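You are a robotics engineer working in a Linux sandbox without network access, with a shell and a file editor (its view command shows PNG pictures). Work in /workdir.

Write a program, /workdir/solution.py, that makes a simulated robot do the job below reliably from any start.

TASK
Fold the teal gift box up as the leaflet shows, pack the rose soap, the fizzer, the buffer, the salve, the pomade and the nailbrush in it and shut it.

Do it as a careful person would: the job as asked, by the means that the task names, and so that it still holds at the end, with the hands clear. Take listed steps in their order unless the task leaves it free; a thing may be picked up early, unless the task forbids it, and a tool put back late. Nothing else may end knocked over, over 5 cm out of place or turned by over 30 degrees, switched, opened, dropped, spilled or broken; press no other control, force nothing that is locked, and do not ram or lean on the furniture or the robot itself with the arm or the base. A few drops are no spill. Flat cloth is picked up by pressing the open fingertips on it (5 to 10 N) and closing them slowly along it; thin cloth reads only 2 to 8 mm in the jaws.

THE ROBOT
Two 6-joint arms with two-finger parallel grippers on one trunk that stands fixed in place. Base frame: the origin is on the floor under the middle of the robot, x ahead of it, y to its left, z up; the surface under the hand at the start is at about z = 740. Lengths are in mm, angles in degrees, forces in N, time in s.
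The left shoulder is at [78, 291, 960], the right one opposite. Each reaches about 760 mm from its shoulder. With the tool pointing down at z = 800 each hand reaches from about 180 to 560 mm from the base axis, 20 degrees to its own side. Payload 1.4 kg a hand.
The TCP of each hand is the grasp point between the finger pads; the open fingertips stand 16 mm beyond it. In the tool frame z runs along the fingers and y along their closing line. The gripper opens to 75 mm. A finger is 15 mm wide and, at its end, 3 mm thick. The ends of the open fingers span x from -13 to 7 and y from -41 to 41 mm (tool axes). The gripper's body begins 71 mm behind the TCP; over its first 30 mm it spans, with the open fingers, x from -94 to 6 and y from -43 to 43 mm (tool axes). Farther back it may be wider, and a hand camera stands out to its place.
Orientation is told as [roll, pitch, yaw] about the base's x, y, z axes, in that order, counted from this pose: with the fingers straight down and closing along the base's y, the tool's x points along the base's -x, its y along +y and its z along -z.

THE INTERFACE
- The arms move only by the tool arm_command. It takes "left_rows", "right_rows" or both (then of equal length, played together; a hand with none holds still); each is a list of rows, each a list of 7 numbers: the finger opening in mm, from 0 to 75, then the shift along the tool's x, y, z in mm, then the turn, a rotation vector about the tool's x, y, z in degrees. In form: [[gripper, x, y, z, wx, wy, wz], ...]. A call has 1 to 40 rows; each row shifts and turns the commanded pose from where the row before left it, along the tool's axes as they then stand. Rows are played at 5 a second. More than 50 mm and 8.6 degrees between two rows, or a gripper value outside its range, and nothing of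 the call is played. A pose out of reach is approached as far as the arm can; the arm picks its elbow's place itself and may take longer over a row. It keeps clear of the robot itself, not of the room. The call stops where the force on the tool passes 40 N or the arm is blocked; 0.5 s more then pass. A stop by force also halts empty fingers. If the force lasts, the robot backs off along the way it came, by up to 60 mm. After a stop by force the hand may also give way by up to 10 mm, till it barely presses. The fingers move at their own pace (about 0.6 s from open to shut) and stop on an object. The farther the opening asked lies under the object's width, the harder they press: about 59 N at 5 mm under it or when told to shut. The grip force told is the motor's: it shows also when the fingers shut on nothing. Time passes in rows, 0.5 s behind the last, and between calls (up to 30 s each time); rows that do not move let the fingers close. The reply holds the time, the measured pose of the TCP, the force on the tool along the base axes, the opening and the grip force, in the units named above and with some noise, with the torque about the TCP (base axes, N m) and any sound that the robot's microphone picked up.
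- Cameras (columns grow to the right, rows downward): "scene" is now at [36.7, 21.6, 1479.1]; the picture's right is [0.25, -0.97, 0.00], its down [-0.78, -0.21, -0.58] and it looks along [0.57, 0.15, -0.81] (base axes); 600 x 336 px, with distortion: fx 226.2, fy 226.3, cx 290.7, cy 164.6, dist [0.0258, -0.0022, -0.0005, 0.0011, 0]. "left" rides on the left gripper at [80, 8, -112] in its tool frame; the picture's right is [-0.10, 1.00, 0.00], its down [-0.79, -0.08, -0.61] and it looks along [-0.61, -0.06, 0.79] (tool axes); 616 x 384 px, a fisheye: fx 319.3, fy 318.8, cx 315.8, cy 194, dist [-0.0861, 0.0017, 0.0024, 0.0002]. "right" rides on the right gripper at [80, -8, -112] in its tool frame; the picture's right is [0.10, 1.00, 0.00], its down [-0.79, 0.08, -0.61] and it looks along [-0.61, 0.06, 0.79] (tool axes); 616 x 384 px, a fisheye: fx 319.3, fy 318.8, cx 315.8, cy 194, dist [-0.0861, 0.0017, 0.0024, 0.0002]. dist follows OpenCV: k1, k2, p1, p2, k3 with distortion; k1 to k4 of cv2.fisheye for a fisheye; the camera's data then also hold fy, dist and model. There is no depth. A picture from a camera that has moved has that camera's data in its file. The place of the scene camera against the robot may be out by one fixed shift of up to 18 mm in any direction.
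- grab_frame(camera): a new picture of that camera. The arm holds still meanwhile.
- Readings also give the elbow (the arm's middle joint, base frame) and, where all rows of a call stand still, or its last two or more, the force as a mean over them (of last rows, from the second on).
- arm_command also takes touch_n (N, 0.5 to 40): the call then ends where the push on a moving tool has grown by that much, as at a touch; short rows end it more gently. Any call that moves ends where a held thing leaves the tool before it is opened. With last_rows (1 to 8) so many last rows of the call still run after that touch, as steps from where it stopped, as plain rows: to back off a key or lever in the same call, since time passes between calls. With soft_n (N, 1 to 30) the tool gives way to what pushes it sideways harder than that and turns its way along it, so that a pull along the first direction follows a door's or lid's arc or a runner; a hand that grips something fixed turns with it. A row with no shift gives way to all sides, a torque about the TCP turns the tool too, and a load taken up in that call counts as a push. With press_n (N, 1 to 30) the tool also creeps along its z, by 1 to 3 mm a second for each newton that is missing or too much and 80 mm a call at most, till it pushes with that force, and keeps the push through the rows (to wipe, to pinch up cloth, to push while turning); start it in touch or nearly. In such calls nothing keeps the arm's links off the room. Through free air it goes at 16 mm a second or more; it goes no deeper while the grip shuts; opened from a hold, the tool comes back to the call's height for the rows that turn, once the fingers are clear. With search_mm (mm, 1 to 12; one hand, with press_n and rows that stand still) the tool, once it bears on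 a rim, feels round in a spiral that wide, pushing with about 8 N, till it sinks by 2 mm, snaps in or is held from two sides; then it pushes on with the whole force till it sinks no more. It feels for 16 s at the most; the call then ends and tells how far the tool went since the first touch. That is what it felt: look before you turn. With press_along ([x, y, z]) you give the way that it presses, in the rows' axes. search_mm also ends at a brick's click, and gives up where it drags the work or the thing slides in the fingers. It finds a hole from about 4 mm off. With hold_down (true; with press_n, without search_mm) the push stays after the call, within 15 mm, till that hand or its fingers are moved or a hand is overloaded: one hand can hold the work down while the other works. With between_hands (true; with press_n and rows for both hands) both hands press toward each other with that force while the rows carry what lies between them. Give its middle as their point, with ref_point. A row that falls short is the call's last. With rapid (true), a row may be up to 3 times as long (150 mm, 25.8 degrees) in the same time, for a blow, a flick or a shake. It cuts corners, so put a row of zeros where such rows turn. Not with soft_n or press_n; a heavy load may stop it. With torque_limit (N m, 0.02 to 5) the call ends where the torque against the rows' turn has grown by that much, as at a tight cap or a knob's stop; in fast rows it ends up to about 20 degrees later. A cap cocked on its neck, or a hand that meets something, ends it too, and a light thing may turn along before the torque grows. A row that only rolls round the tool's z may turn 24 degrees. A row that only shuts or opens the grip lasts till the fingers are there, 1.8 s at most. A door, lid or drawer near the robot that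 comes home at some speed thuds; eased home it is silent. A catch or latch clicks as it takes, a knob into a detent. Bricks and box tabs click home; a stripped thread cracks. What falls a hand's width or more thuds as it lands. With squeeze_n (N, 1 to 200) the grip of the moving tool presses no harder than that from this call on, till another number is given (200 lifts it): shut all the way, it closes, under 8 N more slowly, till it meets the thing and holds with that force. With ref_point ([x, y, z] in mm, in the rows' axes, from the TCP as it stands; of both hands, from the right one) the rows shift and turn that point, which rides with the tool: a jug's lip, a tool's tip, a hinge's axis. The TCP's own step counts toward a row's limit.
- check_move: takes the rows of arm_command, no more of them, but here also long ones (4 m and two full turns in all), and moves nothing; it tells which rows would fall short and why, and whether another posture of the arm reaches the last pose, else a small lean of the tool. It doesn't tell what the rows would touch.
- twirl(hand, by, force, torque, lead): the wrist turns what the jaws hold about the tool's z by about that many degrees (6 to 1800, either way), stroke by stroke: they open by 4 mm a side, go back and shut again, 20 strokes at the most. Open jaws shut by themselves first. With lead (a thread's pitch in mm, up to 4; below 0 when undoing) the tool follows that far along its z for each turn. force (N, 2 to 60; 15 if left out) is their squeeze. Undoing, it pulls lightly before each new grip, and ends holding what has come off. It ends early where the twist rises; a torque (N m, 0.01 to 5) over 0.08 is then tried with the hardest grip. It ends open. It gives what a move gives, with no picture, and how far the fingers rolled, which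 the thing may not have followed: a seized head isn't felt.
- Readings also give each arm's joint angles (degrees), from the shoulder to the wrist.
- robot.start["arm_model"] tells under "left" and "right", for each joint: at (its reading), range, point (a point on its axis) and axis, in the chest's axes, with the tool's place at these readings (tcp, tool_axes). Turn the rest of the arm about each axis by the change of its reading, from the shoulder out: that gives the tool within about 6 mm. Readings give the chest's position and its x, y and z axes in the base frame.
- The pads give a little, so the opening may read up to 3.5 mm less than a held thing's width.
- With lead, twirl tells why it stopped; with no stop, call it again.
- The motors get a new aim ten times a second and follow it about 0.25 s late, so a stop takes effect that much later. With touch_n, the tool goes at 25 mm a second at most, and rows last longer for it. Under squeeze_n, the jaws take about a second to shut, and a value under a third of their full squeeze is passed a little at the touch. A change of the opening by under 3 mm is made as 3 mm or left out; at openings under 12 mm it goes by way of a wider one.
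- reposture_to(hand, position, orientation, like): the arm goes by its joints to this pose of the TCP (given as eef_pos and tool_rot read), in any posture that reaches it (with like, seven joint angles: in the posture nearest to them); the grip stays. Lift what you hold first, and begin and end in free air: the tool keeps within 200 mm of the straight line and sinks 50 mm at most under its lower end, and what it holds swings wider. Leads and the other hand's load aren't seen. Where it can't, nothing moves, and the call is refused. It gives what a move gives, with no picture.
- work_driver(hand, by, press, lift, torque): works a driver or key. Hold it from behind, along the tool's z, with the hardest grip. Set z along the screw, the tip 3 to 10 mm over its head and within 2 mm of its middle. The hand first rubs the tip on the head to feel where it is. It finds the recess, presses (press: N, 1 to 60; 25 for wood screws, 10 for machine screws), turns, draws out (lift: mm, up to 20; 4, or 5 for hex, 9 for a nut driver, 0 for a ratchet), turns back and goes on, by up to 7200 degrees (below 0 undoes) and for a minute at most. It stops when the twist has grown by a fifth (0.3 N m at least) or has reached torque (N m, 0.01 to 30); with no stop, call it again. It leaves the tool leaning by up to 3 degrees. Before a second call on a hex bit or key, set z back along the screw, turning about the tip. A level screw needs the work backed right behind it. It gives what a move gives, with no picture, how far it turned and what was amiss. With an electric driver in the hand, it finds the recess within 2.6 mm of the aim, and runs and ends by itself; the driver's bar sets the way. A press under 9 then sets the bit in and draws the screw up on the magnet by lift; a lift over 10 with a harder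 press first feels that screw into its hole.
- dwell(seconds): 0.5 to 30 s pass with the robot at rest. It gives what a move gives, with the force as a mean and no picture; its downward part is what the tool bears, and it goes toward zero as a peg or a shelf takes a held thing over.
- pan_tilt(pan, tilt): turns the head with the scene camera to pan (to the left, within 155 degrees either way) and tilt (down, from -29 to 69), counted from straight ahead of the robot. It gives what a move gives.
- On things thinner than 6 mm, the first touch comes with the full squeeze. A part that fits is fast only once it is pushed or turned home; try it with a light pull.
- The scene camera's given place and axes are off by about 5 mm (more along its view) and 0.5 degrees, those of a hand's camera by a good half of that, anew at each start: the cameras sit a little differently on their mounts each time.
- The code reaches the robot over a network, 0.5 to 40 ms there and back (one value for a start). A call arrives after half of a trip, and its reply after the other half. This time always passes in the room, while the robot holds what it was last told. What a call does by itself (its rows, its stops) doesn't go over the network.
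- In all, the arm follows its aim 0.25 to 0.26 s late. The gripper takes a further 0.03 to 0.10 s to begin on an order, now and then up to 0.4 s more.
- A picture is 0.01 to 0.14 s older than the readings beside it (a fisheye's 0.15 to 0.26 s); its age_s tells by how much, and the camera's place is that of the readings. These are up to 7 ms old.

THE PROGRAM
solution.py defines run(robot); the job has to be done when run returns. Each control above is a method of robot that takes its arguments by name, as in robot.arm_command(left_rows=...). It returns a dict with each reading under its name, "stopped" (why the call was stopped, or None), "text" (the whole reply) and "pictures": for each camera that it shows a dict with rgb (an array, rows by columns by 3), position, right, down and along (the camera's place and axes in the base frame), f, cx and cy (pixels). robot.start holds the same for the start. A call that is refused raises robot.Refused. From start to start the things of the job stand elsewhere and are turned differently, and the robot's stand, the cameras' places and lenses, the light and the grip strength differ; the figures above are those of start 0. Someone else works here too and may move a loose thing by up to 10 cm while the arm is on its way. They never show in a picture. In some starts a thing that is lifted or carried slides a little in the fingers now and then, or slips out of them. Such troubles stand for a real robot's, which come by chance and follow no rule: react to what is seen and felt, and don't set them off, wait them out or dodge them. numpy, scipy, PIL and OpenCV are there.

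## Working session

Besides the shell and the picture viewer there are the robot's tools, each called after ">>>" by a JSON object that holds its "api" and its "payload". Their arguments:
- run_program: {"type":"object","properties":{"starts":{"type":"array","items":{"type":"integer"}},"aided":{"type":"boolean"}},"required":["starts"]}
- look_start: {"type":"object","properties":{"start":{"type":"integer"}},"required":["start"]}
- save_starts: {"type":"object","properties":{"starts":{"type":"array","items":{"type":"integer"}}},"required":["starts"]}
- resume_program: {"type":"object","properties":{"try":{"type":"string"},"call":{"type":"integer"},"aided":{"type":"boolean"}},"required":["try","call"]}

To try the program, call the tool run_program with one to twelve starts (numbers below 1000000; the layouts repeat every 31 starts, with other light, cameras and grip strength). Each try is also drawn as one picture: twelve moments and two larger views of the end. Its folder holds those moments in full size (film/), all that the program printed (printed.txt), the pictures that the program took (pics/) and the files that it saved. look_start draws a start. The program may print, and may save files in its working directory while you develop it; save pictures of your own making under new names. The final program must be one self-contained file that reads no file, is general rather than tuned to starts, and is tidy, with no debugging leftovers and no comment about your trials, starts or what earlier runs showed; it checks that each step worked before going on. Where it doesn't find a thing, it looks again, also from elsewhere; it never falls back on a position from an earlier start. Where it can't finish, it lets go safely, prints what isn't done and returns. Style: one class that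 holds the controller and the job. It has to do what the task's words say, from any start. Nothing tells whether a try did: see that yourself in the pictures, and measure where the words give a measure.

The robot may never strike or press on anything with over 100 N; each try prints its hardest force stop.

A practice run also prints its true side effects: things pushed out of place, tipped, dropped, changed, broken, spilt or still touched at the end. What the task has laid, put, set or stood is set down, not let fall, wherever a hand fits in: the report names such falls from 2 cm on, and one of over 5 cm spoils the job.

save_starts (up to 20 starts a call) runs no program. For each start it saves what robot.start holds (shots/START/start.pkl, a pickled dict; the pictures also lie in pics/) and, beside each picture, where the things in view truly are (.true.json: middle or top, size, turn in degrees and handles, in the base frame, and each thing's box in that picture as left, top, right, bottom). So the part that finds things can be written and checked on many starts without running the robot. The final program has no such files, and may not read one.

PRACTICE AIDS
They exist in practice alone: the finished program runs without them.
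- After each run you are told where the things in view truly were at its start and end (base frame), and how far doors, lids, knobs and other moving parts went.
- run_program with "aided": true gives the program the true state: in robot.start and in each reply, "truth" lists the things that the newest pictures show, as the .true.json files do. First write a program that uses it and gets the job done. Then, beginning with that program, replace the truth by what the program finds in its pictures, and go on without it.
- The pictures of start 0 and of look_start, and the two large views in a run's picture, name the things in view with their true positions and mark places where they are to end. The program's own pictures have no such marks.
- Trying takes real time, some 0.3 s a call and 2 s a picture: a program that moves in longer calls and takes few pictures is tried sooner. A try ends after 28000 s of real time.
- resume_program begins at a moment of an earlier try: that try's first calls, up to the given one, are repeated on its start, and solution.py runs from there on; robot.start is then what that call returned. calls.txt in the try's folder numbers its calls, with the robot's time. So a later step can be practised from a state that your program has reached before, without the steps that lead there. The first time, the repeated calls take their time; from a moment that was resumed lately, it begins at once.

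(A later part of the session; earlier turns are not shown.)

```bash
cd /workdir; cat replay.py; cat vl.py; cat fs.py
```

```text
"""offline helpers on the real source: load(run) -> (start, log); Replay robot gives logged replies in order"""
import glob,pickle,sys
exec(''.join(open(f).read() for f in sorted(glob.glob('/workdir/src/[a-z]*.py'))))
STATE=None;STEPS=None;RETRY=False
def rundir(n): return sorted(glob.glob(f"/workdir/runs/{n}*"))[0]
def load(n):
    start,log=pickle.load(open(rundir(n)+'/log.pkl','rb'))
    for l in log:
        for p in l[3].get('pictures',{}).values():
            if p['rgb'].ndim<3: p['rgb']=cv2.imdecode(p['rgb'],1)
    return start,log
def mark(n,m): return pickle.loads(pickle.load(open(rundir(n)+'/marks.pkl','rb'))[m])
class Replay:
    mock=True
    class Refused(Exception): pass
    def __init__(s,n,at=0):
        s.start,s.log=load(n); s.i=0; s.seek(at)
    def seek(s,at): s.i=next((i for i,l in enumerate(s.log) if l[0]>at),0)
    def __getattr__(s,k):
        def f(**a):
            j=next(i for i in range(s.i,len(s.log)) if s.log[i][1]=='grab_frame')
            if k=='grab_frame': s.i=j+1; return s.log[j][3]
            return s.log[j-1][3]
        return f
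def view_at(d,r,call):
    r.seek(call-1); cam=r.log[r.i][2]['camera']; d.robot=r; return d.snap(cam)
def draw(view,box,angles,reach=3,sc=1.5):
    im=cv2.resize(np.uint8(view.rgb[...,::-1]),None,fx=sc,fy=sc,interpolation=cv2.INTER_CUBIC)
    P,A,O,F=outline(view,panel_frames(box,angles))
    if len(P):
        px,found=find_edges(view,P,A,F,reach)
        for a,b,f,fr in zip(project(view,P),px,found,F):
            cv2.circle(im,tuple(np.int32(np.round((a+.5)*sc-.5))),1,((0,255,0) if fr else (255,255,0)) if f and np.linalg.norm(a-b)<1.5 else ((0,0,255) if fr else (255,0,255)),-1)
    return im[::-1,::-1].copy() if view.camera!='scene' else im
def tile(ims,cols,out='/workdir/v/a.png'):
    H=max(i.shape[0] for i in ims);W=max(i.shape[1] for i in ims); o=np.zeros((-(-len(ims)//cols)*H,cols*W,3),np.uint8)
    for k,i in enumerate(ims): o[k//cols*H:k//cols*H+i.shape[0],k%cols*W:k%cols*W+i.shape[1]]=i
    cv2.imwrite(out,o)
def state(spec):
    n,m=spec.split(':'); r=Replay(n); d=BoxPacker(r); st=mark(n,m); st.pop('n'); restore(d,st); return d
def gap_between(a,b): return (np.linalg.norm(a[:,None,:3]-b[:,:3],axis=2)-a[:,3:]-b[:,3]).min()
_sc=BoxPacker.scan_creases
def _scan(s,*a):
    s.fit=_sc(*a); return s.fit
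BoxPacker.scan_creases=_scan
"""vl.py run call[,call..] [scale]: redo looks offline and draw them"""
from replay import *
run_=sys.argv[1]; ims=[]
M=pickle.load(open(rundir(run_)+'/marks.pkl','rb'))
for c in sys.argv[2].split(','):
    c,*ch=c.split(':'); c=int(c); ch=[x.replace('_',' ') for x in ch]
    r=Replay(run_); d=BoxPacker(r); st=pickle.loads(M.get(str(c-2)) or M[str(c-4)]); st.pop('n'); restore(d,st)
    d.feel_command=lambda h:0; v=view_at(d,r,c); r.seek(c-1)
    try: d.look(v.camera,*ch)
    except RuntimeError as e: print(e)
    print(c,'q%.2f'%d.fit.quality,{k:round(a) for k,a in d.fit.angles.items() if abs(a)>2})
    ims.append(draw(v,d.fit.box,d.fit.angles,sc=float(sys.argv[3]) if len(sys.argv)>3 else 1.2))
tile(ims,min(2,len(ims)))
"""fs.py run from to : force readings per call"""
from replay import *
start,log=pickle.load(open(rundir(sys.argv[1])+'/log.pkl','rb'))
for rng in sys.argv[2:]:
    a,b=map(int,rng.split('-'))
    for n,k,args,o in log:
        if a<=n<=b:
            hs=[h for h in SIDE if h+'_rows' in args] or [max(SIDE,key=lambda h:np.linalg.norm(o[h+'_force']))]
            print(n,k[:3],*['%s rows%d F%s |%.0f| g%.1f/%s f%.0f'%(h[0],len(args.get(h+'_rows',[])),np.round(o[h+'_force']),np.linalg.norm(o[h+'_force']),o[h+'_opening'],'%.0f'%args[h+'_rows'][-1][0] if h+'_rows' in args else '',o[h+'_finger_force']) for h in hs],(o['stopped'] or '')[:70])
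    print()
```

```bash
cd /workdir && cat src/b_motion.py src/d_fold.py
```

```text
class BoxPacker:
    """The two-arm controller and the job.  A step that cannot be done raises RuntimeError."""

    def __init__(self, robot):
        self.robot = robot
        self.reading = robot.start
        self.arms = {}
        for hand in SIDE:
            self.arms[hand] = SimpleNamespace(cal=CAL_MEAN.copy(), opening=75.0, box=None)
            self.resync(hand)
        self.head = np.eye(4)  # correction of the scene camera's given place
        self.box = np.eye(4)  # mirrored when the lid lies to the robot's right
        self.angles = dict.fromkeys(CREASES, 0.0)
        self.worked = set()  # creases that the present step may have changed
        self.nudge = 0.0  # shift of the present step's station toward a hand that fell short
        self.clicks = 0
        self.locked = {}  # angles that the tabs have fixed
        self.front_hand, self.lid_hand = "right", "left"
        self.items = [SimpleNamespace(**dict(zip(ITEM_FIELDS, row)), packed=False) for row in ITEMS]
        self.load = None  # the hand that carries an item, and where it took it
        self.table = None
        self.set_share = 0.68  # share of a fold beyond its elastic range that the card keeps

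    # ------------------------------------------------------------------ motion

    def joints(self, hand):
        """Joint readings, made finer by the tool's pose, less what a push bends the arm by."""
        angles = Rotation.from_euler("xyz", self.reading[hand + "_tool_rot"], degrees=True)
        R = angles.as_matrix() @ np.diag([-1.0, 1.0, -1.0])
        fine = inverse_kinematics(hand, np.array(self.reading[hand + "_eef_pos"]), R)
        read = np.delete(self.reading[hand + "_joint angles"], 2)
        read = read if fine is None else np.clip(fine, read - 0.05, read + 0.05)
        return read - self.arms[hand].bend

    def opening(self, hand):
        return self.reading[hand + "_opening"]

    def resync(self, hand):
        """Take the measured pose as the commanded one."""
        arm = self.arms[hand]
        arm.bend, arm.doubtful = np.zeros(6), True
        arm.goal = self.joints(hand)
        arm.command = forward_kinematics(hand, arm.goal)[:2]
        arm.lead, arm.push, arm.point, arm.queue = np.zeros(6), np.zeros(3), TIP, []

    def abandon(self, hand):
        """Drop a hand's queued moves; its command and its push stay as they are."""
        arm = self.arms[hand]
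        arm.goal, arm.lead, arm.queue = self.joints(hand), np.zeros(6), []

    def feel_command(self, hand):
        """After a stop, find the exact command again: moving joints trail it by their friction."""
        arm = self.arms[hand]
        if arm.doubtful:
            arm.doubtful = False
            trails, goal = [], arm.goal
            for way in (1, -1):
                self.add_goal(hand, goal + (way + 1) * JOINT_FRICTION * [1, -1, 1, -1, 1, 1])
                self.play()
                trails.append(inverse_kinematics(hand, *arm.command) - self.joints(hand))
            q = inverse_kinematics(hand, *arm.command) - np.mean(trails, 0)
            arm.command = forward_kinematics(hand, q)[:2]

    def pose(self, hand, point=TIP, q=None):
        """Where a point of the tool is, and the tool's axes."""
        p, R, _ = true_pose(hand, self.joints(hand) if q is None else q, self.arms[hand].cal)
        return p + R @ point, R

    def solve(self, hand, p, R, point=TIP):
        return true_joints(hand, p - R @ point, R, self.arms[hand].cal)

    def spheres(self, hand, q=None):
        q = self.joints(hand) if q is None else q
        return arm_spheres(hand, q, self.arms[hand].cal, self.opening(hand))

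    def add_row(self, hand):
        """Queue the command that holds the goal against friction and gives the wanted push."""
        arm = self.arms[hand]
        p, R, places, axes = forward_kinematics(hand, arm.goal)
        torque = np.cross(axes, p + R @ arm.point - places) @ arm.push / 1000
        arm.bend = torque * JOINT_GIVE
        q = arm.goal + arm.lead + arm.bend + np.degrees(torque / JOINT_STIFFNESS)
        p, R = forward_kinematics(hand, np.clip(q, JOINT_LOW, JOINT_HIGH))[:2]
        arm.queue.append((arm.opening, p, R))

    def add_goal(self, hand, q):
        arm = self.arms[hand]
        step = q - arm.goal
        limit = np.maximum(JOINT_FRICTION, abs(arm.lead) - 0.1 * abs(step))
        arm.lead = np.clip(arm.lead + 3 * step, -limit, limit)
        arm.goal = q
        self.add_row(hand)

    def add_line(self, hand, p=None, R=None, point=None, opening=None, push=None, step=15.0):
        """Queue a straight move of a point of the tool; what is not given stays as it is."""
        arm = self.arms[hand]
        arm.point = arm.point if point is None else point
        arm.opening = arm.opening if opening is None else float(np.clip(opening, 0, 75))
        p0, R0 = self.pose(hand, arm.point, arm.goal)
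        push0 = arm.push
        shift = np.zeros(3) if p is None else p - p0
        twist = np.zeros(3) if R is None else turn_vector(R0.T @ R)
        more = np.zeros(3) if push is None else push - push0
        rows = [shift / step, twist / min(4, step / 2), more / min(4, step / 2)]
        count = int(np.linalg.norm(rows, axis=1).max()) + 1
        for t in np.arange(1, count + 1) / count:
            q = self.solve(hand, p0 + shift * t, R0 @ turn(twist * t), arm.point)
            if joint_margin(q) < -5:
                self.play()
                raise RuntimeError(f"the {hand} hand cannot reach")
            arm.push = push0 + more * t
            self.add_goal(hand, q)

    def next_rows(self, hand):
        """The rows that lead through as many of the queued poses as one call takes."""
        arm, rows = self.arms[hand], []
        while len(rows) < min(40, len(arm.queue)):
            (p, R), (opening, p1, R1) = arm.command, arm.queue[len(rows)]
            shift, twist = R.T @ (p1 - p), turn_vector(R.T @ R1)
            parts = max(1, np.linalg.norm(shift) / 48, np.linalg.norm(twist) / 8.4)
            arm.command = p + R @ shift / parts, R @ turn(twist / parts)
            if parts > 1:
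                arm.queue.insert(len(rows), (opening, *arm.command))
            rows.append(np.r_[opening, shift / parts, twist / parts].tolist())
        return rows

    def heed(self, reply):
        """Take in a reply.  A stop by force can come with any; it resets both hands' commands."""
        self.reading = {**self.reading, **reply}
        self.clicks += reply["text"].count("click")
        if reply["stopped"] and "left the tool" not in reply["text"]:
            for hand in SIDE:
                self.resync(hand)
            raise RuntimeError(reply["stopped"])
        return reply

    def play(self, **options):
        """Send the queued moves of both arms, and check that they were carried out."""
        while any(arm.queue for arm in self.arms.values()):
            commands = [(arm, arm.command) for arm in self.arms.values()]
            rows = {hand: self.next_rows(hand) for hand in SIDE if self.arms[hand].queue}
            done = max(map(len, rows.values()))
            for hand, own in rows.items():
                own += [[own[-1][0]] + [0.0] * 6] * (done - len(own))
            named = {hand + "_rows": own for hand, own in rows.items()}
            try:
                text = self.heed(self.robot.arm_command(**named, **options))["text"]
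            except self.robot.Refused as refusal:
                for arm, command in commands:
                    arm.command, arm.queue = command, []
                raise RuntimeError(refusal) from refusal
            emptied = re.search(r"stopped in row (\d+).*left the tool", text)
            if emptied:
                done = int(emptied[1]) - 1
            elif "short by" in text:
                for hand, arm in self.arms.items():
                    self.abandon(hand)
                    arm.doubtful |= hand in rows
                    if hand in rows and np.linalg.norm(arm.push) < 4:
                        self.resync(hand)
                raise RuntimeError("an arm fell short of its way")
            for hand, arm in self.arms.items():
                arm.queue = arm.queue[done:]
                if emptied:
                    arm.command = forward_kinematics(hand, self.joints(hand) + arm.bend)[:2]
                    arm.doubtful = True
                    self.add_row(hand)

    def grip(self, hand, opening, squeeze=15.0):
        self.arms[hand].opening = float(np.clip(opening, 0, 75))
        self.add_row(hand)
        self.play(squeeze_n=squeeze)

    def move(self, hand, *where, squeeze=None, **how):
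        self.add_line(hand, *where, **how)
        self.play(**({"squeeze_n": squeeze} if squeeze else {}))

    def wait(self, seconds=0.5):
        self.heed(self.robot.dwell(seconds=seconds))

    def settle(self, hand, tolerance=1.2):
        """Take out what friction has left between the goal and the arm."""
        arm = self.arms[hand]
        for _ in range(3):
            miss = self.pose(hand)[0] - self.pose(hand, q=arm.goal)[0]
            if np.linalg.norm(miss) < tolerance:
                break
            error = arm.goal - self.joints(hand)
            way = np.sign(error)
            lead = way * np.clip(way * arm.lead + abs(error), 0.7 * JOINT_FRICTION, 3.0)
            arm.lead = np.where(abs(error) < 0.07, arm.lead, lead)
            self.add_row(hand)
            self.play()

    def insist(self, hand, limit, tolerance=2.5):
        """Push harder, up to a limit, until the tool is at its goal.  Tells if it got there."""
        arm = self.arms[hand]
        for last in (False, False, False, False, True):
            miss = self.pose(hand, arm.point, arm.goal)[0] - self.pose(hand, arm.point)[0]
            if last or np.linalg.norm(miss) < tolerance:
                return np.linalg.norm(miss) < tolerance
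            p, R, places, axes = forward_kinematics(hand, arm.goal)
            levers = np.cross(axes, p + R @ arm.point - places)
            push = arm.push + np.linalg.solve(levers.T / JOINT_STIFFNESS @ levers, 1000 * miss)
            self.move(hand, push=push * min(1.0, limit / np.linalg.norm(push)), step=3.0)

    def headroom(self, hand, q, height, card):
        """How far the hand is above a height over the table, above the box and above the deck."""
        spheres = self.spheres(hand, q)[:-12]
        x, y, z, radius = *place(np.linalg.inv(self.box), spheres[:, :3]).T, spheres[:, 3]
        under = (abs(card[:, 1:2] - y) < radius + 25) & (abs(x) < radius + 125)
        floor = np.maximum(height, (under * card[:, 2:]).max(0) + 22)
        floor = np.maximum(floor, (spheres[:, 0] - radius < DECK_X) * (DECK_Z + 22 - TABLE))
        return (z - radius - floor).min()

    def add_swing(self, hand, goal, height=60.0, opening=None):
        """Queue a move by the joints, arched so that the hand passes over everything."""
        if joint_margin(goal) < 0:
            raise RuntimeError(f"the {hand} hand cannot reach")
        arm = self.arms[hand]
        arm.opening = arm.opening if opening is None else opening
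        card = card_points(panel_frames(np.eye(4), self.angles))
        count = int(abs((goal - arm.goal) / [3.0, 3.0, 4.0, 5.0, 5.0, 6.0]).max() * 1.3) + 2
        t, up = np.linspace(0, 1, count + 1), np.array([0.0, -1.0, 0.0, 0.0, 0.0, 0.0])
        path = arm.goal + np.outer(t - 0.06 * sin(360 * t), goal - arm.goal)
        needed = [
            next((a for a in range(45) if self.headroom(hand, q + a * up, height, card) > 0), 45)
            for q in path
        ]
        arch = (needed - 2.5 * count * abs(t - t[:, None])).max(1)
        rise = [path[0] + a * up for a in np.arange(2.5, arch[1], 2.5)]
        fall = [goal + a * up for a in np.arange(0, max(arch[-2], 1), 2.5)[::-1]]
        for q in (*rise, *(path + np.outer(arch, up))[1:-1], *fall):
            self.add_goal(hand, q)

    def park(self, *hands):
        for hand in hands:
            if abs(self.arms[hand].goal - PARKED).max() > 0.01:
                self.add_swing(hand, PARKED, 100.0)
        self.play()
        for hand in hands:
            self.feel_command(hand)

    def box_pose(self, box, at, along, side, offset=np.zeros(3)):
        """Room pose for a pose in the box frame; offset leads from the tip to the point meant."""
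        B = box[:3, :3]
        R = tool_axes(B @ along, B @ side)
        return place(box, at), R, TIP + R.T @ B @ offset

    def add_reach(self, hand, *pose, push=None, **how):
        """Queue a straight move in the box frame, as this hand last saw the box."""
        box = self.arms[hand].box
        push = None if push is None else box[:3, :3] @ push
        self.add_line(hand, *self.box_pose(box, *pose), push=push, **how)

    def reach(self, hand, *pose, squeeze=None, **how):
        self.add_reach(hand, *pose, **how)
        self.play(**({"squeeze_n": squeeze} if squeeze else {}))

    def hover(self, hand, *pose, height=60.0, opening=None):
        self.arms[hand].box = self.box
        self.add_swing(hand, self.solve(hand, *self.box_pose(self.box, *pose)), height, opening)
        self.play()

    def margin(self, hand, *pose):
        return joint_margin(self.solve(hand, *self.box_pose(self.box, *pose)))

    def in_box(self, hand):
        """Where the tool's working point is in the box frame."""
        arm = self.arms[hand]
        return place(np.linalg.inv(arm.box), self.pose(hand, arm.point)[0])

    def lift(self, hand, height=75.0):
        """Stop pressing and go straight up."""
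        arm = self.arms[hand]
        self.add_line(hand, push=np.zeros(3))
        p = self.pose(hand, arm.point, arm.goal)[0]
        self.move(hand, np.r_[p[:2], max(p[2], TABLE + height)], step=12.0)

    # ----------------------------------------------------------------- folding

    def slant(self, hand, *spots):
        """Finger and camera directions, in the box frame, for work at some spots.

        The tool leans toward its shoulder, no more than it must.
        """
        out = place(self.box, np.mean(spots, 0)) - SHOULDER[hand]
        out = self.box[:3, :3].T @ unit(out * [1, 1, 0])
        slants = [(out * sin(lean) - EZ * cos(lean), -out) for lean in range(0, 45, 4)]
        spots = [spot + z * EZ for spot in spots for z in (0, 70)]
        return max(slants, key=lambda s: min(18, *(self.margin(hand, spot, *s) for spot in spots)))

    def hold(self, hand, spot, force, slant=None):
        """Press the box to the table with a fingertip."""
        spot = np.array([*spot, CARD])
        slant = slant or self.slant(hand, spot)
        self.hover(hand, spot + 75 * EZ, *slant, opening=0.0)
        self.look(hand)
        self.add_reach(hand, spot + 5 * EZ, *slant, step=10.0)
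        self.reach(hand, spot, *slant, push=-force * EZ, step=2.0)

    def withdraw(self, *hands):
        for hand in hands:
            self.lift(hand)
        self.park(*hands)

    def station(self, name):
        """The pose in which the box is within reach for a part of the work."""
        (x, inset, y), mirror = STATIONS[name], SIDE[self.lid_hand]
        x = max(x, self.table.edge + inset)
        return frame(np.diag([1.0, mirror, 1.0]), [x, y * mirror + self.nudge, TABLE])

    def slide_blank(self, station):
        """Slide the blank to a station, with a fingertip of each hand pressed on it."""
        spots = {self.front_hand: CARD * EZ - 25 * EY, self.lid_hand: CARD * EZ + 190 * EY}
        goal = self.station(station)
        for _ in range(6):
            self.find_box()
            start = self.box
            ways = {hand: place(goal, spot) - place(start, spot) for hand, spot in spots.items()}
            far = max(np.linalg.norm(way) for way in ways.values())
            if far < 12:
                return
            slants = {}
            for hand, spot in spots.items():
                slants[hand] = self.slant(hand, spot, spot + 1.2 * ways[hand] @ start[:3, :3])
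                self.hover(hand, spot + 70 * EZ, *slants[hand], opening=0.0)
            for hand, spot in spots.items():
                self.look(hand)
                self.reach(hand, spot + 4 * EZ, *slants[hand], step=10.0)
            for hand, spot in spots.items():
                self.add_reach(hand, spot, *slants[hand], push=-7 * EZ, step=1.6)
            self.play()
            twist = turn_vector(goal[:3, :3] @ start[:3, :3].T)
            for hand, spot in spots.items():
                first = self.pose(hand, q=self.arms[hand].goal)[0] - place(start, spot)
                pull = 4 * ways[hand] / max(np.linalg.norm(ways[hand]), 15)
                self.add_line(hand, push=pull * 0.99 - 7 * EZ)
                for t in np.linspace(0, 1.15 + 7 / far, int(far / 8) + 3)[1:]:
                    middle = start[:3, 3] * (1 - t) + goal[:3, 3] * t
                    box = frame(turn(twist * t) @ start[:3, :3], middle)
                    self.add_line(hand, place(box, spot) + first)
            self.play()
            for hand in spots:
                self.add_line(hand, self.pose(hand)[0] + 3 * EZ, push=np.zeros(3))
            self.play()
            for hand in spots:
                self.lift(hand)
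            self.box = goal
        raise RuntimeError("the blank does not slide into place")

    @staticmethod
    def pinch_pose(plan, roll, gap, height=0.0, back=None):
        """One fingertip stands back from a crease; the other is rolled up about it."""
        outward, tilt = plan.panel.outward, plan.twist * max(roll - 10, 0)
        across = outward * cos(roll) + EZ * sin(roll)
        along = (outward * sin(roll) - EZ * cos(roll)) * cos(tilt) + plan.side * sin(tilt)
        height += CARD / 2 + 2 * sin(roll) + 4 * abs(sin(tilt))
        anchor = plan.spot - (back or plan.back) * outward + height * EZ
        return anchor, along, plan.side, -across * gap / 2

    @staticmethod
    def pinch_gap(plan, roll, angle):
        """The opening at which such a pinch holds its panel at an angle."""
        ahead = angle - roll
        if ahead < 90:
            return plan.back * cos(roll) + plan.panel.length * cos(ahead) + CARD / 2 * sin(ahead)
        return (CARD / 2 + plan.back * sin(angle) + CARD * cos(angle)) / sin(ahead)

    def elbow_room(self, hand, name, plan):
        """How far the opened hand stays from the other raised panels at the end of a pinch."""
        q = self.solve(hand, *self.box_pose(self.box, *self.pinch_pose(plan, plan.roll, 35)))
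        if q is None:
            return -99.0
        spheres = arm_spheres(hand, q, self.arms[hand].cal, 35)
        card = card_points(panel_frames(self.box, self.angles))
        others = EDGES.carried[EDGES.owners, CREASES.index(name)] == 0
        card = card[others & (card[:, 2] > TABLE + 10), None]
        return (np.linalg.norm(spheres[:, :3] - card, axis=2) - spheres[:, 3]).min(initial=10.0)

    def pinches(self, hand, name, goal, skew):
        """The pinches within reach along a crease, with the hand askew to it by some degrees."""
        panel, angle = PANELS[name], max(self.angles[name], 0.0)
        tangent = np.cross(EZ, panel.outward)
        for shift, way, twist in product(range(-36, 37, 18), (1, -1), (0, -0.5, 0.5)):
            for roll in range(58 if angle < LOW else 46, 9, -4):
                plan = SimpleNamespace(panel=panel, angle=angle, twist=twist, roll=roll)
                plan.side = turn(skew * EZ) @ tangent * way
                plan.spot = panel.crease + shift * tangent
                plan.back, plan.goal, plan.limit = 5.0, roll + angle, goal
                if angle >= LOW:
                    back = (panel.length - 12) * sin(goal - roll) / sin(roll)
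                    plan.back, plan.goal = min(back, 48.0, 68 - panel.length * cos(angle)), goal
                poses = [ABOVE, (-6, 70, 8), (10, 70, 15), (roll, 70)]
                poses.append((roll, self.pinch_gap(plan, roll, plan.goal)))
                worst = min(self.margin(hand, *self.pinch_pose(plan, *pose)) for pose in poses)
                if worst > 2:
                    room = self.elbow_room(hand, name, plan)
                    plan.merit = roll + room + 0.1 * min(worst, 20)
                    plan.merit -= 0.02 * abs(shift) + 6 * abs(twist)
                    yield plan
                    if room > 8 or roll <= 46:
                        break

    def plan_pinch(self, hand, name, goal, liked):
        """The pinch in which the hand can roll farthest, rather with its camera on a liked side."""
        for skew in (0, 4, -4, 9, -9):
            plans = list(self.pinches(hand, name, goal, skew))
            if plans:
                return max(plans, key=lambda plan: plan.merit + 5 * plan.side @ liked)
        self.nudge = np.clip(self.nudge + 14 * SIDE[hand], -42, 42)
        raise RuntimeError(f"the {name} is out of reach")

    def pinch(self, hand, plan):
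        """Pin the card at a crease with one finger and fold the panel up with the other.

        Gives the angle that the panel was folded to.
        """
        pose, gap_at = partial(self.pinch_pose, plan), partial(self.pinch_gap, plan)
        width = gap_at(0, plan.angle)
        gap = min(75.0, width + 10)
        level, above = -np.degrees(plan.dip / gap), 8 + plan.panel.length * sin(plan.angle)
        self.add_reach(hand, *pose(level, gap, above), opening=gap, step=10.0)
        self.reach(hand, *pose(level, gap, 7), step=10.0)
        self.settle(hand, 2.5)
        self.add_reach(hand, *pose(level, gap), push=-4.0 * EZ, step=1.2)
        self.reach(hand, *pose(level, gap), push=-20.0 * EZ, step=6.0)
        roll = self.pry(hand, plan) if plan.angle < LOW else self.bend_over(hand, plan, level)
        held = self.opening(hand)
        reached = min(np.arange(roll, 180.0), key=lambda angle: abs(gap_at(roll, angle) - held - 4))
        self.add_line(hand, push=-11.0 * EZ)
        for gap in np.linspace(held, 70, 8)[1:]:
            self.add_reach(hand, *pose(roll, gap), opening=gap, push=-5.0 * EZ * (gap < 70))
        self.add_reach(hand, *pose(max(roll - 10, 10), 70, 15))
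        self.reach(hand, *pose(*ABOVE), opening=75.0)
        return 0.0 if plan.angle < 15 and held < width - 16 else reached

    def pry(self, hand, plan):
        """Take a low panel between its crease and its edge, and roll it up."""
        pose = partial(self.pinch_pose, plan)
        if plan.squeeze > 15:
            plan.back = 0.0  # so hard a squeeze draws the pinning fingertip into the crease
        width = self.pinch_gap(plan, 0, plan.angle)
        least = self.pinch_gap(plan, plan.roll, plan.limit) - 2 if plan.angle >= 15 else 0.0
        asked, level = np.clip(least, width - 20, width - 8), -np.degrees(plan.dip / (width - 2))
        self.reach(hand, *pose(level, width - 2), opening=asked, squeeze=plan.squeeze)
        self.wait()
        for roll in np.minimum([2, 15, 30, 45, 60], plan.roll):
            squeeze = min(plan.squeeze, 15.0)
            self.reach(hand, *pose(roll, self.opening(hand) + 2), step=4.5, squeeze=squeeze)
            lost = plan.angle < 15 and self.opening(hand) < width - 15
            if roll == plan.roll or lost:
                return roll

    def bend_over(self, hand, plan, level):
        """Close the fingers while rolling, so that the outer one pushes a raised panel over."""
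        closing = 8.0
        for roll in np.minimum([level, 3, 8, 14, 21, 28, 35, 42] + [50] * 6, plan.roll):
            gap = self.opening(hand)
            angle = plan.goal if roll == plan.roll else min(plan.goal, roll + 78)
            asked = max(gap - closing - 10, self.pinch_gap(plan, roll, angle) - 4)
            pose = self.pinch_pose(plan, roll, max(gap - closing, asked) + 2)
            self.reach(hand, *pose, opening=asked, push=-20.0 * EZ, step=4.0, squeeze=13.0)
            closing = np.clip(gap - self.opening(hand), 0, 8)
            wedged = np.hypot(*self.reading[hand + "_force"][:2]) > 12
            if roll == plan.roll and (closing < 1 or wedged):
                break
        return roll

    def fold(self, hand, name, rest, limit, slack=4):
        """Fold a panel over, at most to limit, until it stays within slack of the angle rest."""
        side, misses, station = EZ, 0, self.box[:3, 3]
        for _ in range(12):
            angle = self.angles[name]
            goal = min(limit if angle > 50 else 125, 18 + rest / self.set_share)
            plan = self.plan_pinch(hand, name, goal, side)
            if side @ plan.side < 0.5:
                side = plan.side
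                self.hover(hand, *self.pinch_pose(plan, *ABOVE), opening=75.0)
                self.look(hand, name)
                continue
            if angle > rest - slack:
                break
            if np.linalg.norm(self.box[:3, 3] - station) > 45:
                raise RuntimeError("the box has slid away")
            plan.dip, plan.squeeze = PRIES[misses % len(PRIES)] if angle < 8 else (1.6, 24.0)
            reached = self.pinch(hand, plan)
            self.angles[name] = max(angle, (reached - 18) * self.set_share)
            self.look(hand, name)
            if reached > goal - 6 and angle >= LOW:
                self.set_share = float(np.clip(self.angles[name] / (goal - 18), 0.5, 0.9))
            misses += self.angles[name] < angle + 3
            if self.angles[name] > rest - slack or goal == limit < reached + 8:
                break
        if self.angles[name] < rest - 20:
            raise RuntimeError(f"the {name} does not stay up")

    def fold_side_wall(self, name):
        self.slide_blank(name)
        self.fold(self.front_hand, name, 84, 143, slack=8)

    def ear_pose(self, name, angle, height=0.0):
        """The fingers stand astride an ear, which is turned to an angle."""
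        panel = PANELS[name]
        wall = (self.angles[panel.parent] + 86) / 2
        T = panel_frames(np.eye(4), {**self.angles, name: angle, panel.parent: wall})[name]
        way = np.sign(panel.crease[0])
        side = way * (panel.outward * cos(max(angle, 20)) - way * EX * sin(max(angle, 20)))
        top = place(T, [144 * way, *panel.crease[1:]] + 38 * panel.outward)
        return top + height * EZ, -EZ, side, 19 * EZ - 6 * side

    def fold_ear(self, hand, name):
        """Turn an ear in between the nearly shut fingers, which spares the wall that bears it."""
        pose = partial(self.ear_pose, name)
        self.hover(hand, *pose(30, 40), opening=60.0)
        self.look(hand, name)
        for goal in (147, 152, 156):
            angle = max(self.angles[name], 0.0)
            if angle > 62:
                return
            self.add_reach(hand, *pose(angle, 25), opening=70.0)
            self.reach(hand, *pose(angle), step=8.0)
            self.settle(hand, 5.0)
            self.grip(hand, 5.0)
            for now in np.linspace(angle, goal, 16):
                self.add_reach(hand, *pose(now))
            self.play()
            for now in np.linspace(goal, 75, 8):
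                self.add_reach(hand, *pose(now), opening=5.0 if now > 115 else 18.0)
            self.reach(hand, *pose(75, 45), opening=50.0, step=8.0)
            self.angles[name] = 72.0
            self.look(hand, name)
        raise RuntimeError(f"the {name} does not stay in")

    def fold_ears(self):
        self.slide_blank("ears")
        for end, hand, y in (("front", self.front_hand, 200), ("back", self.lid_hand, -160)):
            self.hold(OTHER[hand], (0, y), 12.0)
            for side in ("far", "near"):
                self.fold_ear(hand, f"{side} {end} ear")
            self.withdraw(*SIDE)
```

```bash
cd /workdir && cat runs/091_start152/trace.txt | cut -c1-220 | tail -70; ls runs/091_start152 | head -20
```

```text
[2 g27 f17 e-2 2 0 55]L[15 g24 f0 e-3 5 0 70 3]  !! 574 stops so far: 2, the hardest at 80 N | stopped in row 5 (left hand): the force on the tool passed its limit at 80 N (the readings are from after the stop); the comm
[30 g24 f1 e0 0 0 77 8]Could not inner: stopped in row 5 (left hand): the force on the tool passed its limit at 80 N (the readings are from after the stop); the commanded pose is now the measured one

 MISHAP 574 stopped in row 5 (left hand): the force on the tool passed its limit at 80 N (the readings [('fold', 1297), ('pinch', 1238), ('pry', 1260), ('heed', 742)]
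 . 575 release r at -176 504 255 e 0 0 -0 F -0 0 0 g0/0 f44 box=326,24,y154,t0
 . 576 release r at -179 501 284 e -0 0 -1 F -0 -0 1 g0/0 f44 
 . 577 release l at -21 -142 10 e 1 -0 0 F -0 0 0 g24/24 f1 
 . 578 release l at -17 -128 6 e 4 3 -1 F -0 -1 1 g70/70 f0 box=328,19,y154,t0 inner wall=40 rim=0
 . 579 release l at -19 -149 56 e 1 1 -6 F -0 1 6 g70/70 f0 box=297,46,y137,t32
  !! 580 heard: thud, thud | stops so far: 2, the hardest at 80 N
 F400,13/-0@593q0.00Could not inner: the box cannot be found

 MISHAP 593 the box cannot be found [('find_box', 2121), ('find_box', 1000)]
 . 594 release r at -176 502 250 e 0 -0 0 F -0 0 -0 g0/0 f44 box=285,452,y-156,t0
 . 595 release r at -179 500 278 e 0 -0 -2 F -0 -0 2 g0/0 f44 
 . 596 release l at -148 -485 243 e 0 0 0 F 0 0 -0 g70/70 f0 
 . 597 release l at -152 -483 272 e 0 0 -0 F -0 -0 3 g70/70 f0 
 F400,13/-0@607q0.00Could not inner: the box cannot be found

 MISHAP 607 the box cannot be found [('find_box', 2121), ('find_box', 1000)]
 . 608 release l at -144 -488 254 e -0 0 0 F -0 -0 -0 g70/70 f0 
 . 609 release l at -147 -486 283 e 0 -1 -1 F -0 0 1 g70/70 f0 
 . 610 release r at -174 505 249 e -0 0 -0 F -0 -0 0 g0/0 f44 
 . 611 release r at -176 503 279 e 1 1 -1 F -0 -0 1 g0/0 f45 
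 F400,13/-0@621q0.00Could not inner: the box cannot be found

 MISHAP 621 the box cannot be found [('find_box', 2121), ('find_box', 1000)]
 . 622 release l at -144 -488 253 e -0 0 -0 F 0 -0 0 g70/70 f0 
 . 623 release l at -147 -486 283 e -0 -1 -1 F -0 0 1 g70/70 f0 
 . 624 release r at -175 505 252 e -0 -0 -0 F 0 -0 0 g0/0 f44 
 . 625 release r at -177 503 281 e 1 1 -1 F -0 -0 1 g0/0 f45 
 F400,13/-0@635q0.00Could not inner: the box cannot be found

 MISHAP 635 the box cannot be found [('find_box', 2121), ('find_box', 1000)]
 . 636 release l at -144 -489 254 e 0 -0 -0 F -0 0 0 g70/70 f0 
 . 637 release l at -147 -487 282 e 0 -0 -1 F -0 0 1 g70/70 f0 
 . 638 release r at -174 504 252 e -1 -0 0 F 0 0 -0 g0/0 f45 
 . 639 release r at -177 501 280 e -0 1 -1 F -0 -0 1 g0/0 f45 
 F400,13/-0@649q0.00Could not inner: the box cannot be found

 MISHAP 649 the box cannot be found [('find_box', 2121), ('find_box', 1000)]
 . 650 release l at -144 -488 254 e -0 -0 0 F -0 0 -0 g70/70 f0 
 . 651 release l at -148 -486 284 e -0 -1 1 F -0 0 1 g70/70 f0 
 . 652 release r at -174 505 253 e -0 0 -0 F 0 -0 0 g0/0 f44 
 . 653 release r at -177 502 281 e 1 0 -1 F -0 -0 1 g0/0 f44 
 F400,13/-0@663q0.00Could not inner: the box cannot be found

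 MISHAP 663 the box cannot be found [('find_box', 2121), ('find_box', 1000)]
 . 664 release l at -144 -489 256 e -0 -0 0 F 0 0 -0 g70/70 f0 
 . 665 release l at -147 -486 285 e 0 -0 -1 F -0 0 1 g70/70 f0 
 . 666 release r at -173 504 251 e 0 0 -0 F 0 -0 0 g0/0 f45 
 . 667 release r at -176 502 279 e 1 1 -1 F -0 -0 1 g0/0 f44 
 F400,13/-0@677q0.00Could not inner: the box cannot be found

 MISHAP 677 the box cannot be found [('find_box', 2121), ('find_box', 1000)]
 . 678 release l at -144 -489 253 e -0 -1 0 F 0 0 -0 g70/70 f0 
 . 679 release l at -147 -486 283 e -0 -1 0 F -0 0 0 g70/70 f0 
 . 680 release r at -174 505 252 e 0 0 -0 F -0 -0 0 g0/0 f44 
 . 681 release r at -177 502 281 e 0 -0 -1 F -0 -0 1 g0/0 f44 
 F400,13/-0@691q0.00Could not inner: the box cannot be found

 MISHAP 691 the box cannot be found [('find_box', 2121), ('find_box', 1000)]
 . 692 release l at -144 -489 254 e -0 -0 -0 F -0 0 0 g70/70 f0 
 . 693 release l at -147 -487 284 e -0 -0 -0 F -0 -0 0 g70/70 f0 
 . 694 release r at -174 504 252 e -0 0 -0 F 0 -0 0 g0/0 f44 
 . 695 release r at -177 501 281 e -0 -0 -1 F -0 -0 1 g0/0 f45 

FAILED 696 AssertionError('gave up') []
mishaps [(266, 'heed: force at 40 N (the readi'), (574, 'heed: force at 80 N (the readi'), (593, 'find_box: the box cannot be found'), (607, 'find_box: the box cannot be found'), (621, 'find_box: the box cannot be found'
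last {'box': array([ 285.,  452., -156.,    0.]), 'near wall': 77, 'near front ear': 77, 'near back ear': 77, 'far wall': 74, 'far front ear': 77, 'far back ear': 78, 'inner wall': 40, 'rim': 0}
calls.txt
film
film.png
log.pkl
marks.pkl
pics
printed.txt
solution.py
trace.txt
```

```bash
cd /workdir && grep -n "" runs/091_start152/trace.txt | grep -E " (55[0-9]|56[0-9]|57[0-4]) " | cut -c1-330; sed -n 1,140p src/e_tray.py; cat src/g_job.py
```

```text
89: F400,10/-1 look 554 l q0.96 inner wall~-0(0) box=405,9,y180,t0
90:[2 g52 f14 e-2 -1 1 3 3][15 g51 f11 e-2 -1 1 9 10][30 g49 f15 e-2 -2 1 24 11][45 g48 f8 e-2 -2 2 41][58 g42 f12 e-2 -5 2 59 3] look 566 l q0.97 inner wall~26(27) box=405,13,y180,t0 inner wall=27 rim=-0
91:[2 g27 f17 e-2 2 0 55]L[15 g24 f0 e-3 5 0 70 3]  !! 574 stops so far: 2, the hardest at 80 N | stopped in row 5 (left hand): the force on the tool passed its limit at 80 N (the readings are from after the stop); the commanded pose is now the measured one
94: MISHAP 574 stopped in row 5 (left hand): the force on the tool passed its limit at 80 N (the readings [('fold', 1297), ('pinch', 1238), ('pry', 1260), ('heed', 742)]
    # -------------------------------------------------- front wall, back wall, lid

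    @staticmethod
    def rolled(y, z, roll, gap=0.0, x=0.0, pitch=0.0):
        """A fingertip at a place in the box frame, rolled toward the lid.

        With a positive gap the finger nearer the lid is meant, with a negative one the other.
        """
        R = turn(pitch * EY) @ turn(roll * EX)
        return np.array([x, y, z]), R @ -EZ, -EX, R @ EY * gap / 2

    def outside(self, name, distance, clear=0.0, **angles):
        """The y and z of a point on a panel's outer face, some distance from its crease."""
        angles = {key.replace("_", " "): angle for key, angle in angles.items()}
        T, panel = panel_frames(np.eye(4), {**self.angles, **angles})[name], PANELS[name]
        return place(T, panel.crease + distance * panel.outward - (CARD / 2 + clear) * EZ)[1:]

    def crease_inner_wall(self):
        self.slide_blank("front wall")
        self.fold(self.front_hand, "inner wall", 58, 165)
        self.park(self.front_hand)

    def raise_front_wall(self):
        """Lift the front wall by its crease until a finger fits under it, then push it up."""
        hand = self.front_hand

        def pose(angle, distance, roll=40, height=0):
            y, z = self.outside("front wall", distance, front_wall=angle)
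            return self.rolled(y, z + height, roll, -75, ASIDE)

        self.hold(self.lid_hand, (20, 30), 20.0, self.rolled(0, 0, -18)[1:3])
        self.hover(hand, *pose(0, 90, height=60), opening=75.0)
        self.look(hand, "front wall")
        self.add_reach(hand, *pose(0, 90, height=25), step=10.0)
        self.reach(hand, *pose(0, 70, height=7), step=10.0)
        if self.angles["front wall"] < 20:
            self.reach(hand, *pose(0, 66, height=2), push=-3 * EZ, step=1.5)
            self.reach(hand, *pose(0, 50, height=2), push=4 * EY - EZ, step=3.0)
            for angle in range(10, 61, 10):
                self.add_reach(hand, *pose(angle, 52), push=turn(-angle * EX) @ [0, 2, 3], step=4.0)
            self.play()
            self.add_reach(hand, *pose(30, 75), push=0 * EZ, step=6.0)
        self.reach(hand, *pose(8, 62, 50), step=6.0)
        for angle, roll in ((12, 50), (30, 50), (45, 50), (60, 48), (75, 45), (90, 42)):
            push = turn(-angle * EX) @ EZ * (2 + angle / 30)
            self.add_reach(hand, *pose(angle, 38, roll), push=push, step=4.0)
        self.play()

    def roll_in(self, pitch):
        """Press the inner wall down over the ears, which draws the sides in, and pinch it flat."""
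        hand, pose = self.front_hand, partial(self.rolled, x=ASIDE)
        for roll, gap in ((66, 75), (66, 62), (66, 49), (46, 48)):
            self.add_reach(hand, *pose(-84, 41, roll, -gap), opening=gap, push=3.7 * EY, step=4.0)
        self.play(squeeze_n=20.0)
        z = 72.0
        for force in np.minimum(np.arange(3.0, 40.0), 19):
            y = np.interp(z, [34, 46, 58, 72], [-60, -55, -47, -46])
            roll = np.interp(z, [42, 58, 72], [0, 16, 34])
            gap = min(47.0, (y + 90) / cos(roll))
            down = pose(y, max(z - 5, 48), roll, gap)
            self.reach(hand, *down, opening=gap, push=-force * EZ, step=3.0)
            self.wait(1.0)
            _, y, z = self.in_box(hand)
            if z < 33:
                break
        if z >= 33 or y < -68:
            raise RuntimeError("the inner wall does not go down")
        pose = partial(pose, pitch=pitch)
        self.reach(hand, *pose(-58, 13, 0, 31), opening=31.0, push=-EZ, step=4.0)
        for gap in (24, 18, 13, 9):
            self.reach(hand, *pose(-83, 13, 0, -gap), opening=gap - 4, step=2.0, squeeze=35.0)
        self.grip(hand, 0.0, 45.0)
        if self.in_box(hand)[2] > 24:  # so high a pinch lets the tabs swing away from their slots
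            self.reach(hand, *pose(-84, 13, 0, -17), opening=17.0, step=2.0)
            self.insist(hand, 9.0, 7.0)
            self.reach(hand, *pose(-83, 13, 0, -9), opening=0.0, push=-EZ, step=2.0)
        self.wait()
        if not 6 < self.opening(hand) < 11.5:
            raise RuntimeError("the inner wall does not lie flat")
        self.angles.update({**dict.fromkeys(TRAY, 89.0), "rim": 57.0, "inner wall": 123.0})

    def lock_tabs(self, lean):
        """Press on the rim while the pinch keeps the tabs over their slots, until they click."""
        hand, presser = self.front_hand, self.lid_hand
        slant = turn(-lean * EX) @ -EZ, turn(238 * EZ) @ EX
        self.lift(presser, 90)
        self.add_reach(presser, [-55, 20, 90], *slant)
        self.reach(presser, [-70, -66, 74], *slant)
        self.look(presser)
        self.clicks, seated = 0, False
        for force in (15, 19, 22, 24, 26, 27, 28, 29, 30, 31, 32, 32):
            if not seated:
                self.reach(presser, [-70, -78, 64], *slant, step=6.0)
                self.settle(presser)
                self.add_reach(presser, [-70, -78, 52], *slant, step=1.5)
                self.move(presser, push=-5 * EZ, step=1.5)
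            self.grip(hand, 0.0, 8.0)
            self.move(presser, push=-force * (EZ + 0.08 * self.box[:3, 1]), step=3.0)
            self.wait()
            self.grip(hand, 13.0)
            _, y, z = self.in_box(presser)
            seated = abs(y - 0.1 * force + 78) < 4.5 and z > 41 and self.clicks < 2
            if not seated:
                self.move(presser, push=0 * EZ)
            if self.clicks >= 2:
                break
        else:
            raise RuntimeError("the tabs do not click home")
        self.locked = dict.fromkeys(TRAY, 89.5)
        self.angles.update(self.locked)
        self.add_reach(presser, [-70, -72, 68], *slant)
        self.reach(presser, [-60, -20, 110], *slant)
        self.grip(hand, 40.0)
        self.park(presser)
        self.reach(hand, *self.rolled(-80, 85, 0, 0, ASIDE / 2), step=8.0)

    def fold_front(self):
        if not self.locked:
            self.raise_front_wall()
            self.angles["front wall"] = 56.0
            poses = [self.rolled(-83, 10, 0, 0, ASIDE, pitch) for pitch in range(13)]
            free = [self.margin(self.front_hand, *pose) > 12 for pose in poses]
            pitch = np.flatnonzero(free).max(initial=0)
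            self.roll_in(pitch)
            self.lock_tabs(27 - pitch / 3)
            self.square_rim()

    def square_rim(self):
        """Press the rim flat: the tabs hold it with some play, which handling the tray uses up."""
        hand = self.front_hand
        slant = -EZ, turn(-40 * EZ) @ -EX
        self.hover(hand, [0, -78, 80], *slant, opening=0.0)
        self.look(hand)
        self.reach(hand, [0, -77.5, 60], *slant, step=6.0)
        self.settle(hand)
        self.add_reach(hand, [0, -77.5, 50], *slant, step=1.5)
        self.move(hand, push=-5 * EZ, step=1.5)
        for force in (15, 22, 27, 30):
            self.move(hand, push=-force * EZ, step=3.0)
            if abs(self.in_box(hand)[1] + 77.5) > 4:
    # --------------------------------------------------------------------- job

    def release(self, hand):
        """Stop pressing, open wide about the lower fingertip and draw back along the fingers."""
        self.move(hand, push=0 * EZ)
        p, R = self.pose(hand)
        gap, lower = self.opening(hand), np.clip(-5 * R[2, 1], -1, 1) * EY / 2
        if gap > 1.5 and p[2] < TABLE + 65:
            p = p + R @ lower * gap
            wide = 32.0 if self.locked and hand == self.front_hand else 70.0
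            for gap in np.linspace(gap, max(gap, wide), 6)[1:]:
                self.add_line(hand, p, R, TIP + lower * gap, gap)
            self.play()
        p = self.pose(hand, q=self.arms[hand].goal)[0]
        self.move(hand, p - max(TABLE + 65 - p[2], 30) * R[:, 2], R, TIP, step=8.0)

    def let_go(self):
        """Stop pressing and gripping, and take both hands out of the way."""
        for hand in SIDE:
            self.abandon(hand)
        if self.load:
            with suppress(RuntimeError):
                self.put_back()
        for hand in sorted(SIDE, key=lambda hand: -self.pose(hand)[0][2]):
            with suppress(RuntimeError):
                self.release(hand)
        with suppress(RuntimeError):
            self.park(*SIDE)

    def attempt(self, name, step):
        """Do a step; after a mishap let go, find the box again and start the step anew."""
        self.worked, self.nudge = set(), 0.0
        for tried in range(9):
            try:
                if tried and self.table:
                    self.find_box(changed=list(self.worked))
                step()
                return True
            except Exception as mishap:  # whatever went wrong, the hands must come clear
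                print(f"Could not {name}: {mishap}")
                self.let_go()
        return False

    def steps(self):
        return [
            ("calibrate the arms", self.calibrate),
            ("make room for the blank", self.clear_table),
            ("fold the far wall", partial(self.fold_side_wall, "far wall")),
            ("fold the near wall", partial(self.fold_side_wall, "near wall")),
            ("fold the ears", self.fold_ears),
            ("crease the inner wall", self.crease_inner_wall),
            ("lock the front wall", self.fold_front),
            ("fold the wings and the flap", self.fold_lid_edges),
            ("raise the back wall", self.raise_back_wall),
            ("pack the box", self.pack),
            ("shut the lid", self.shut),
        ]

    def run(self):
        steps = self.steps()
        while steps and self.attempt(*steps[0]):
            steps.pop(0)
        if steps:
            print("Not done:", ", ".join(name for name, _ in steps))
        else:
            print("The box is folded, packed and shut.")


def run(robot):
    BoxPacker(robot).run()
```

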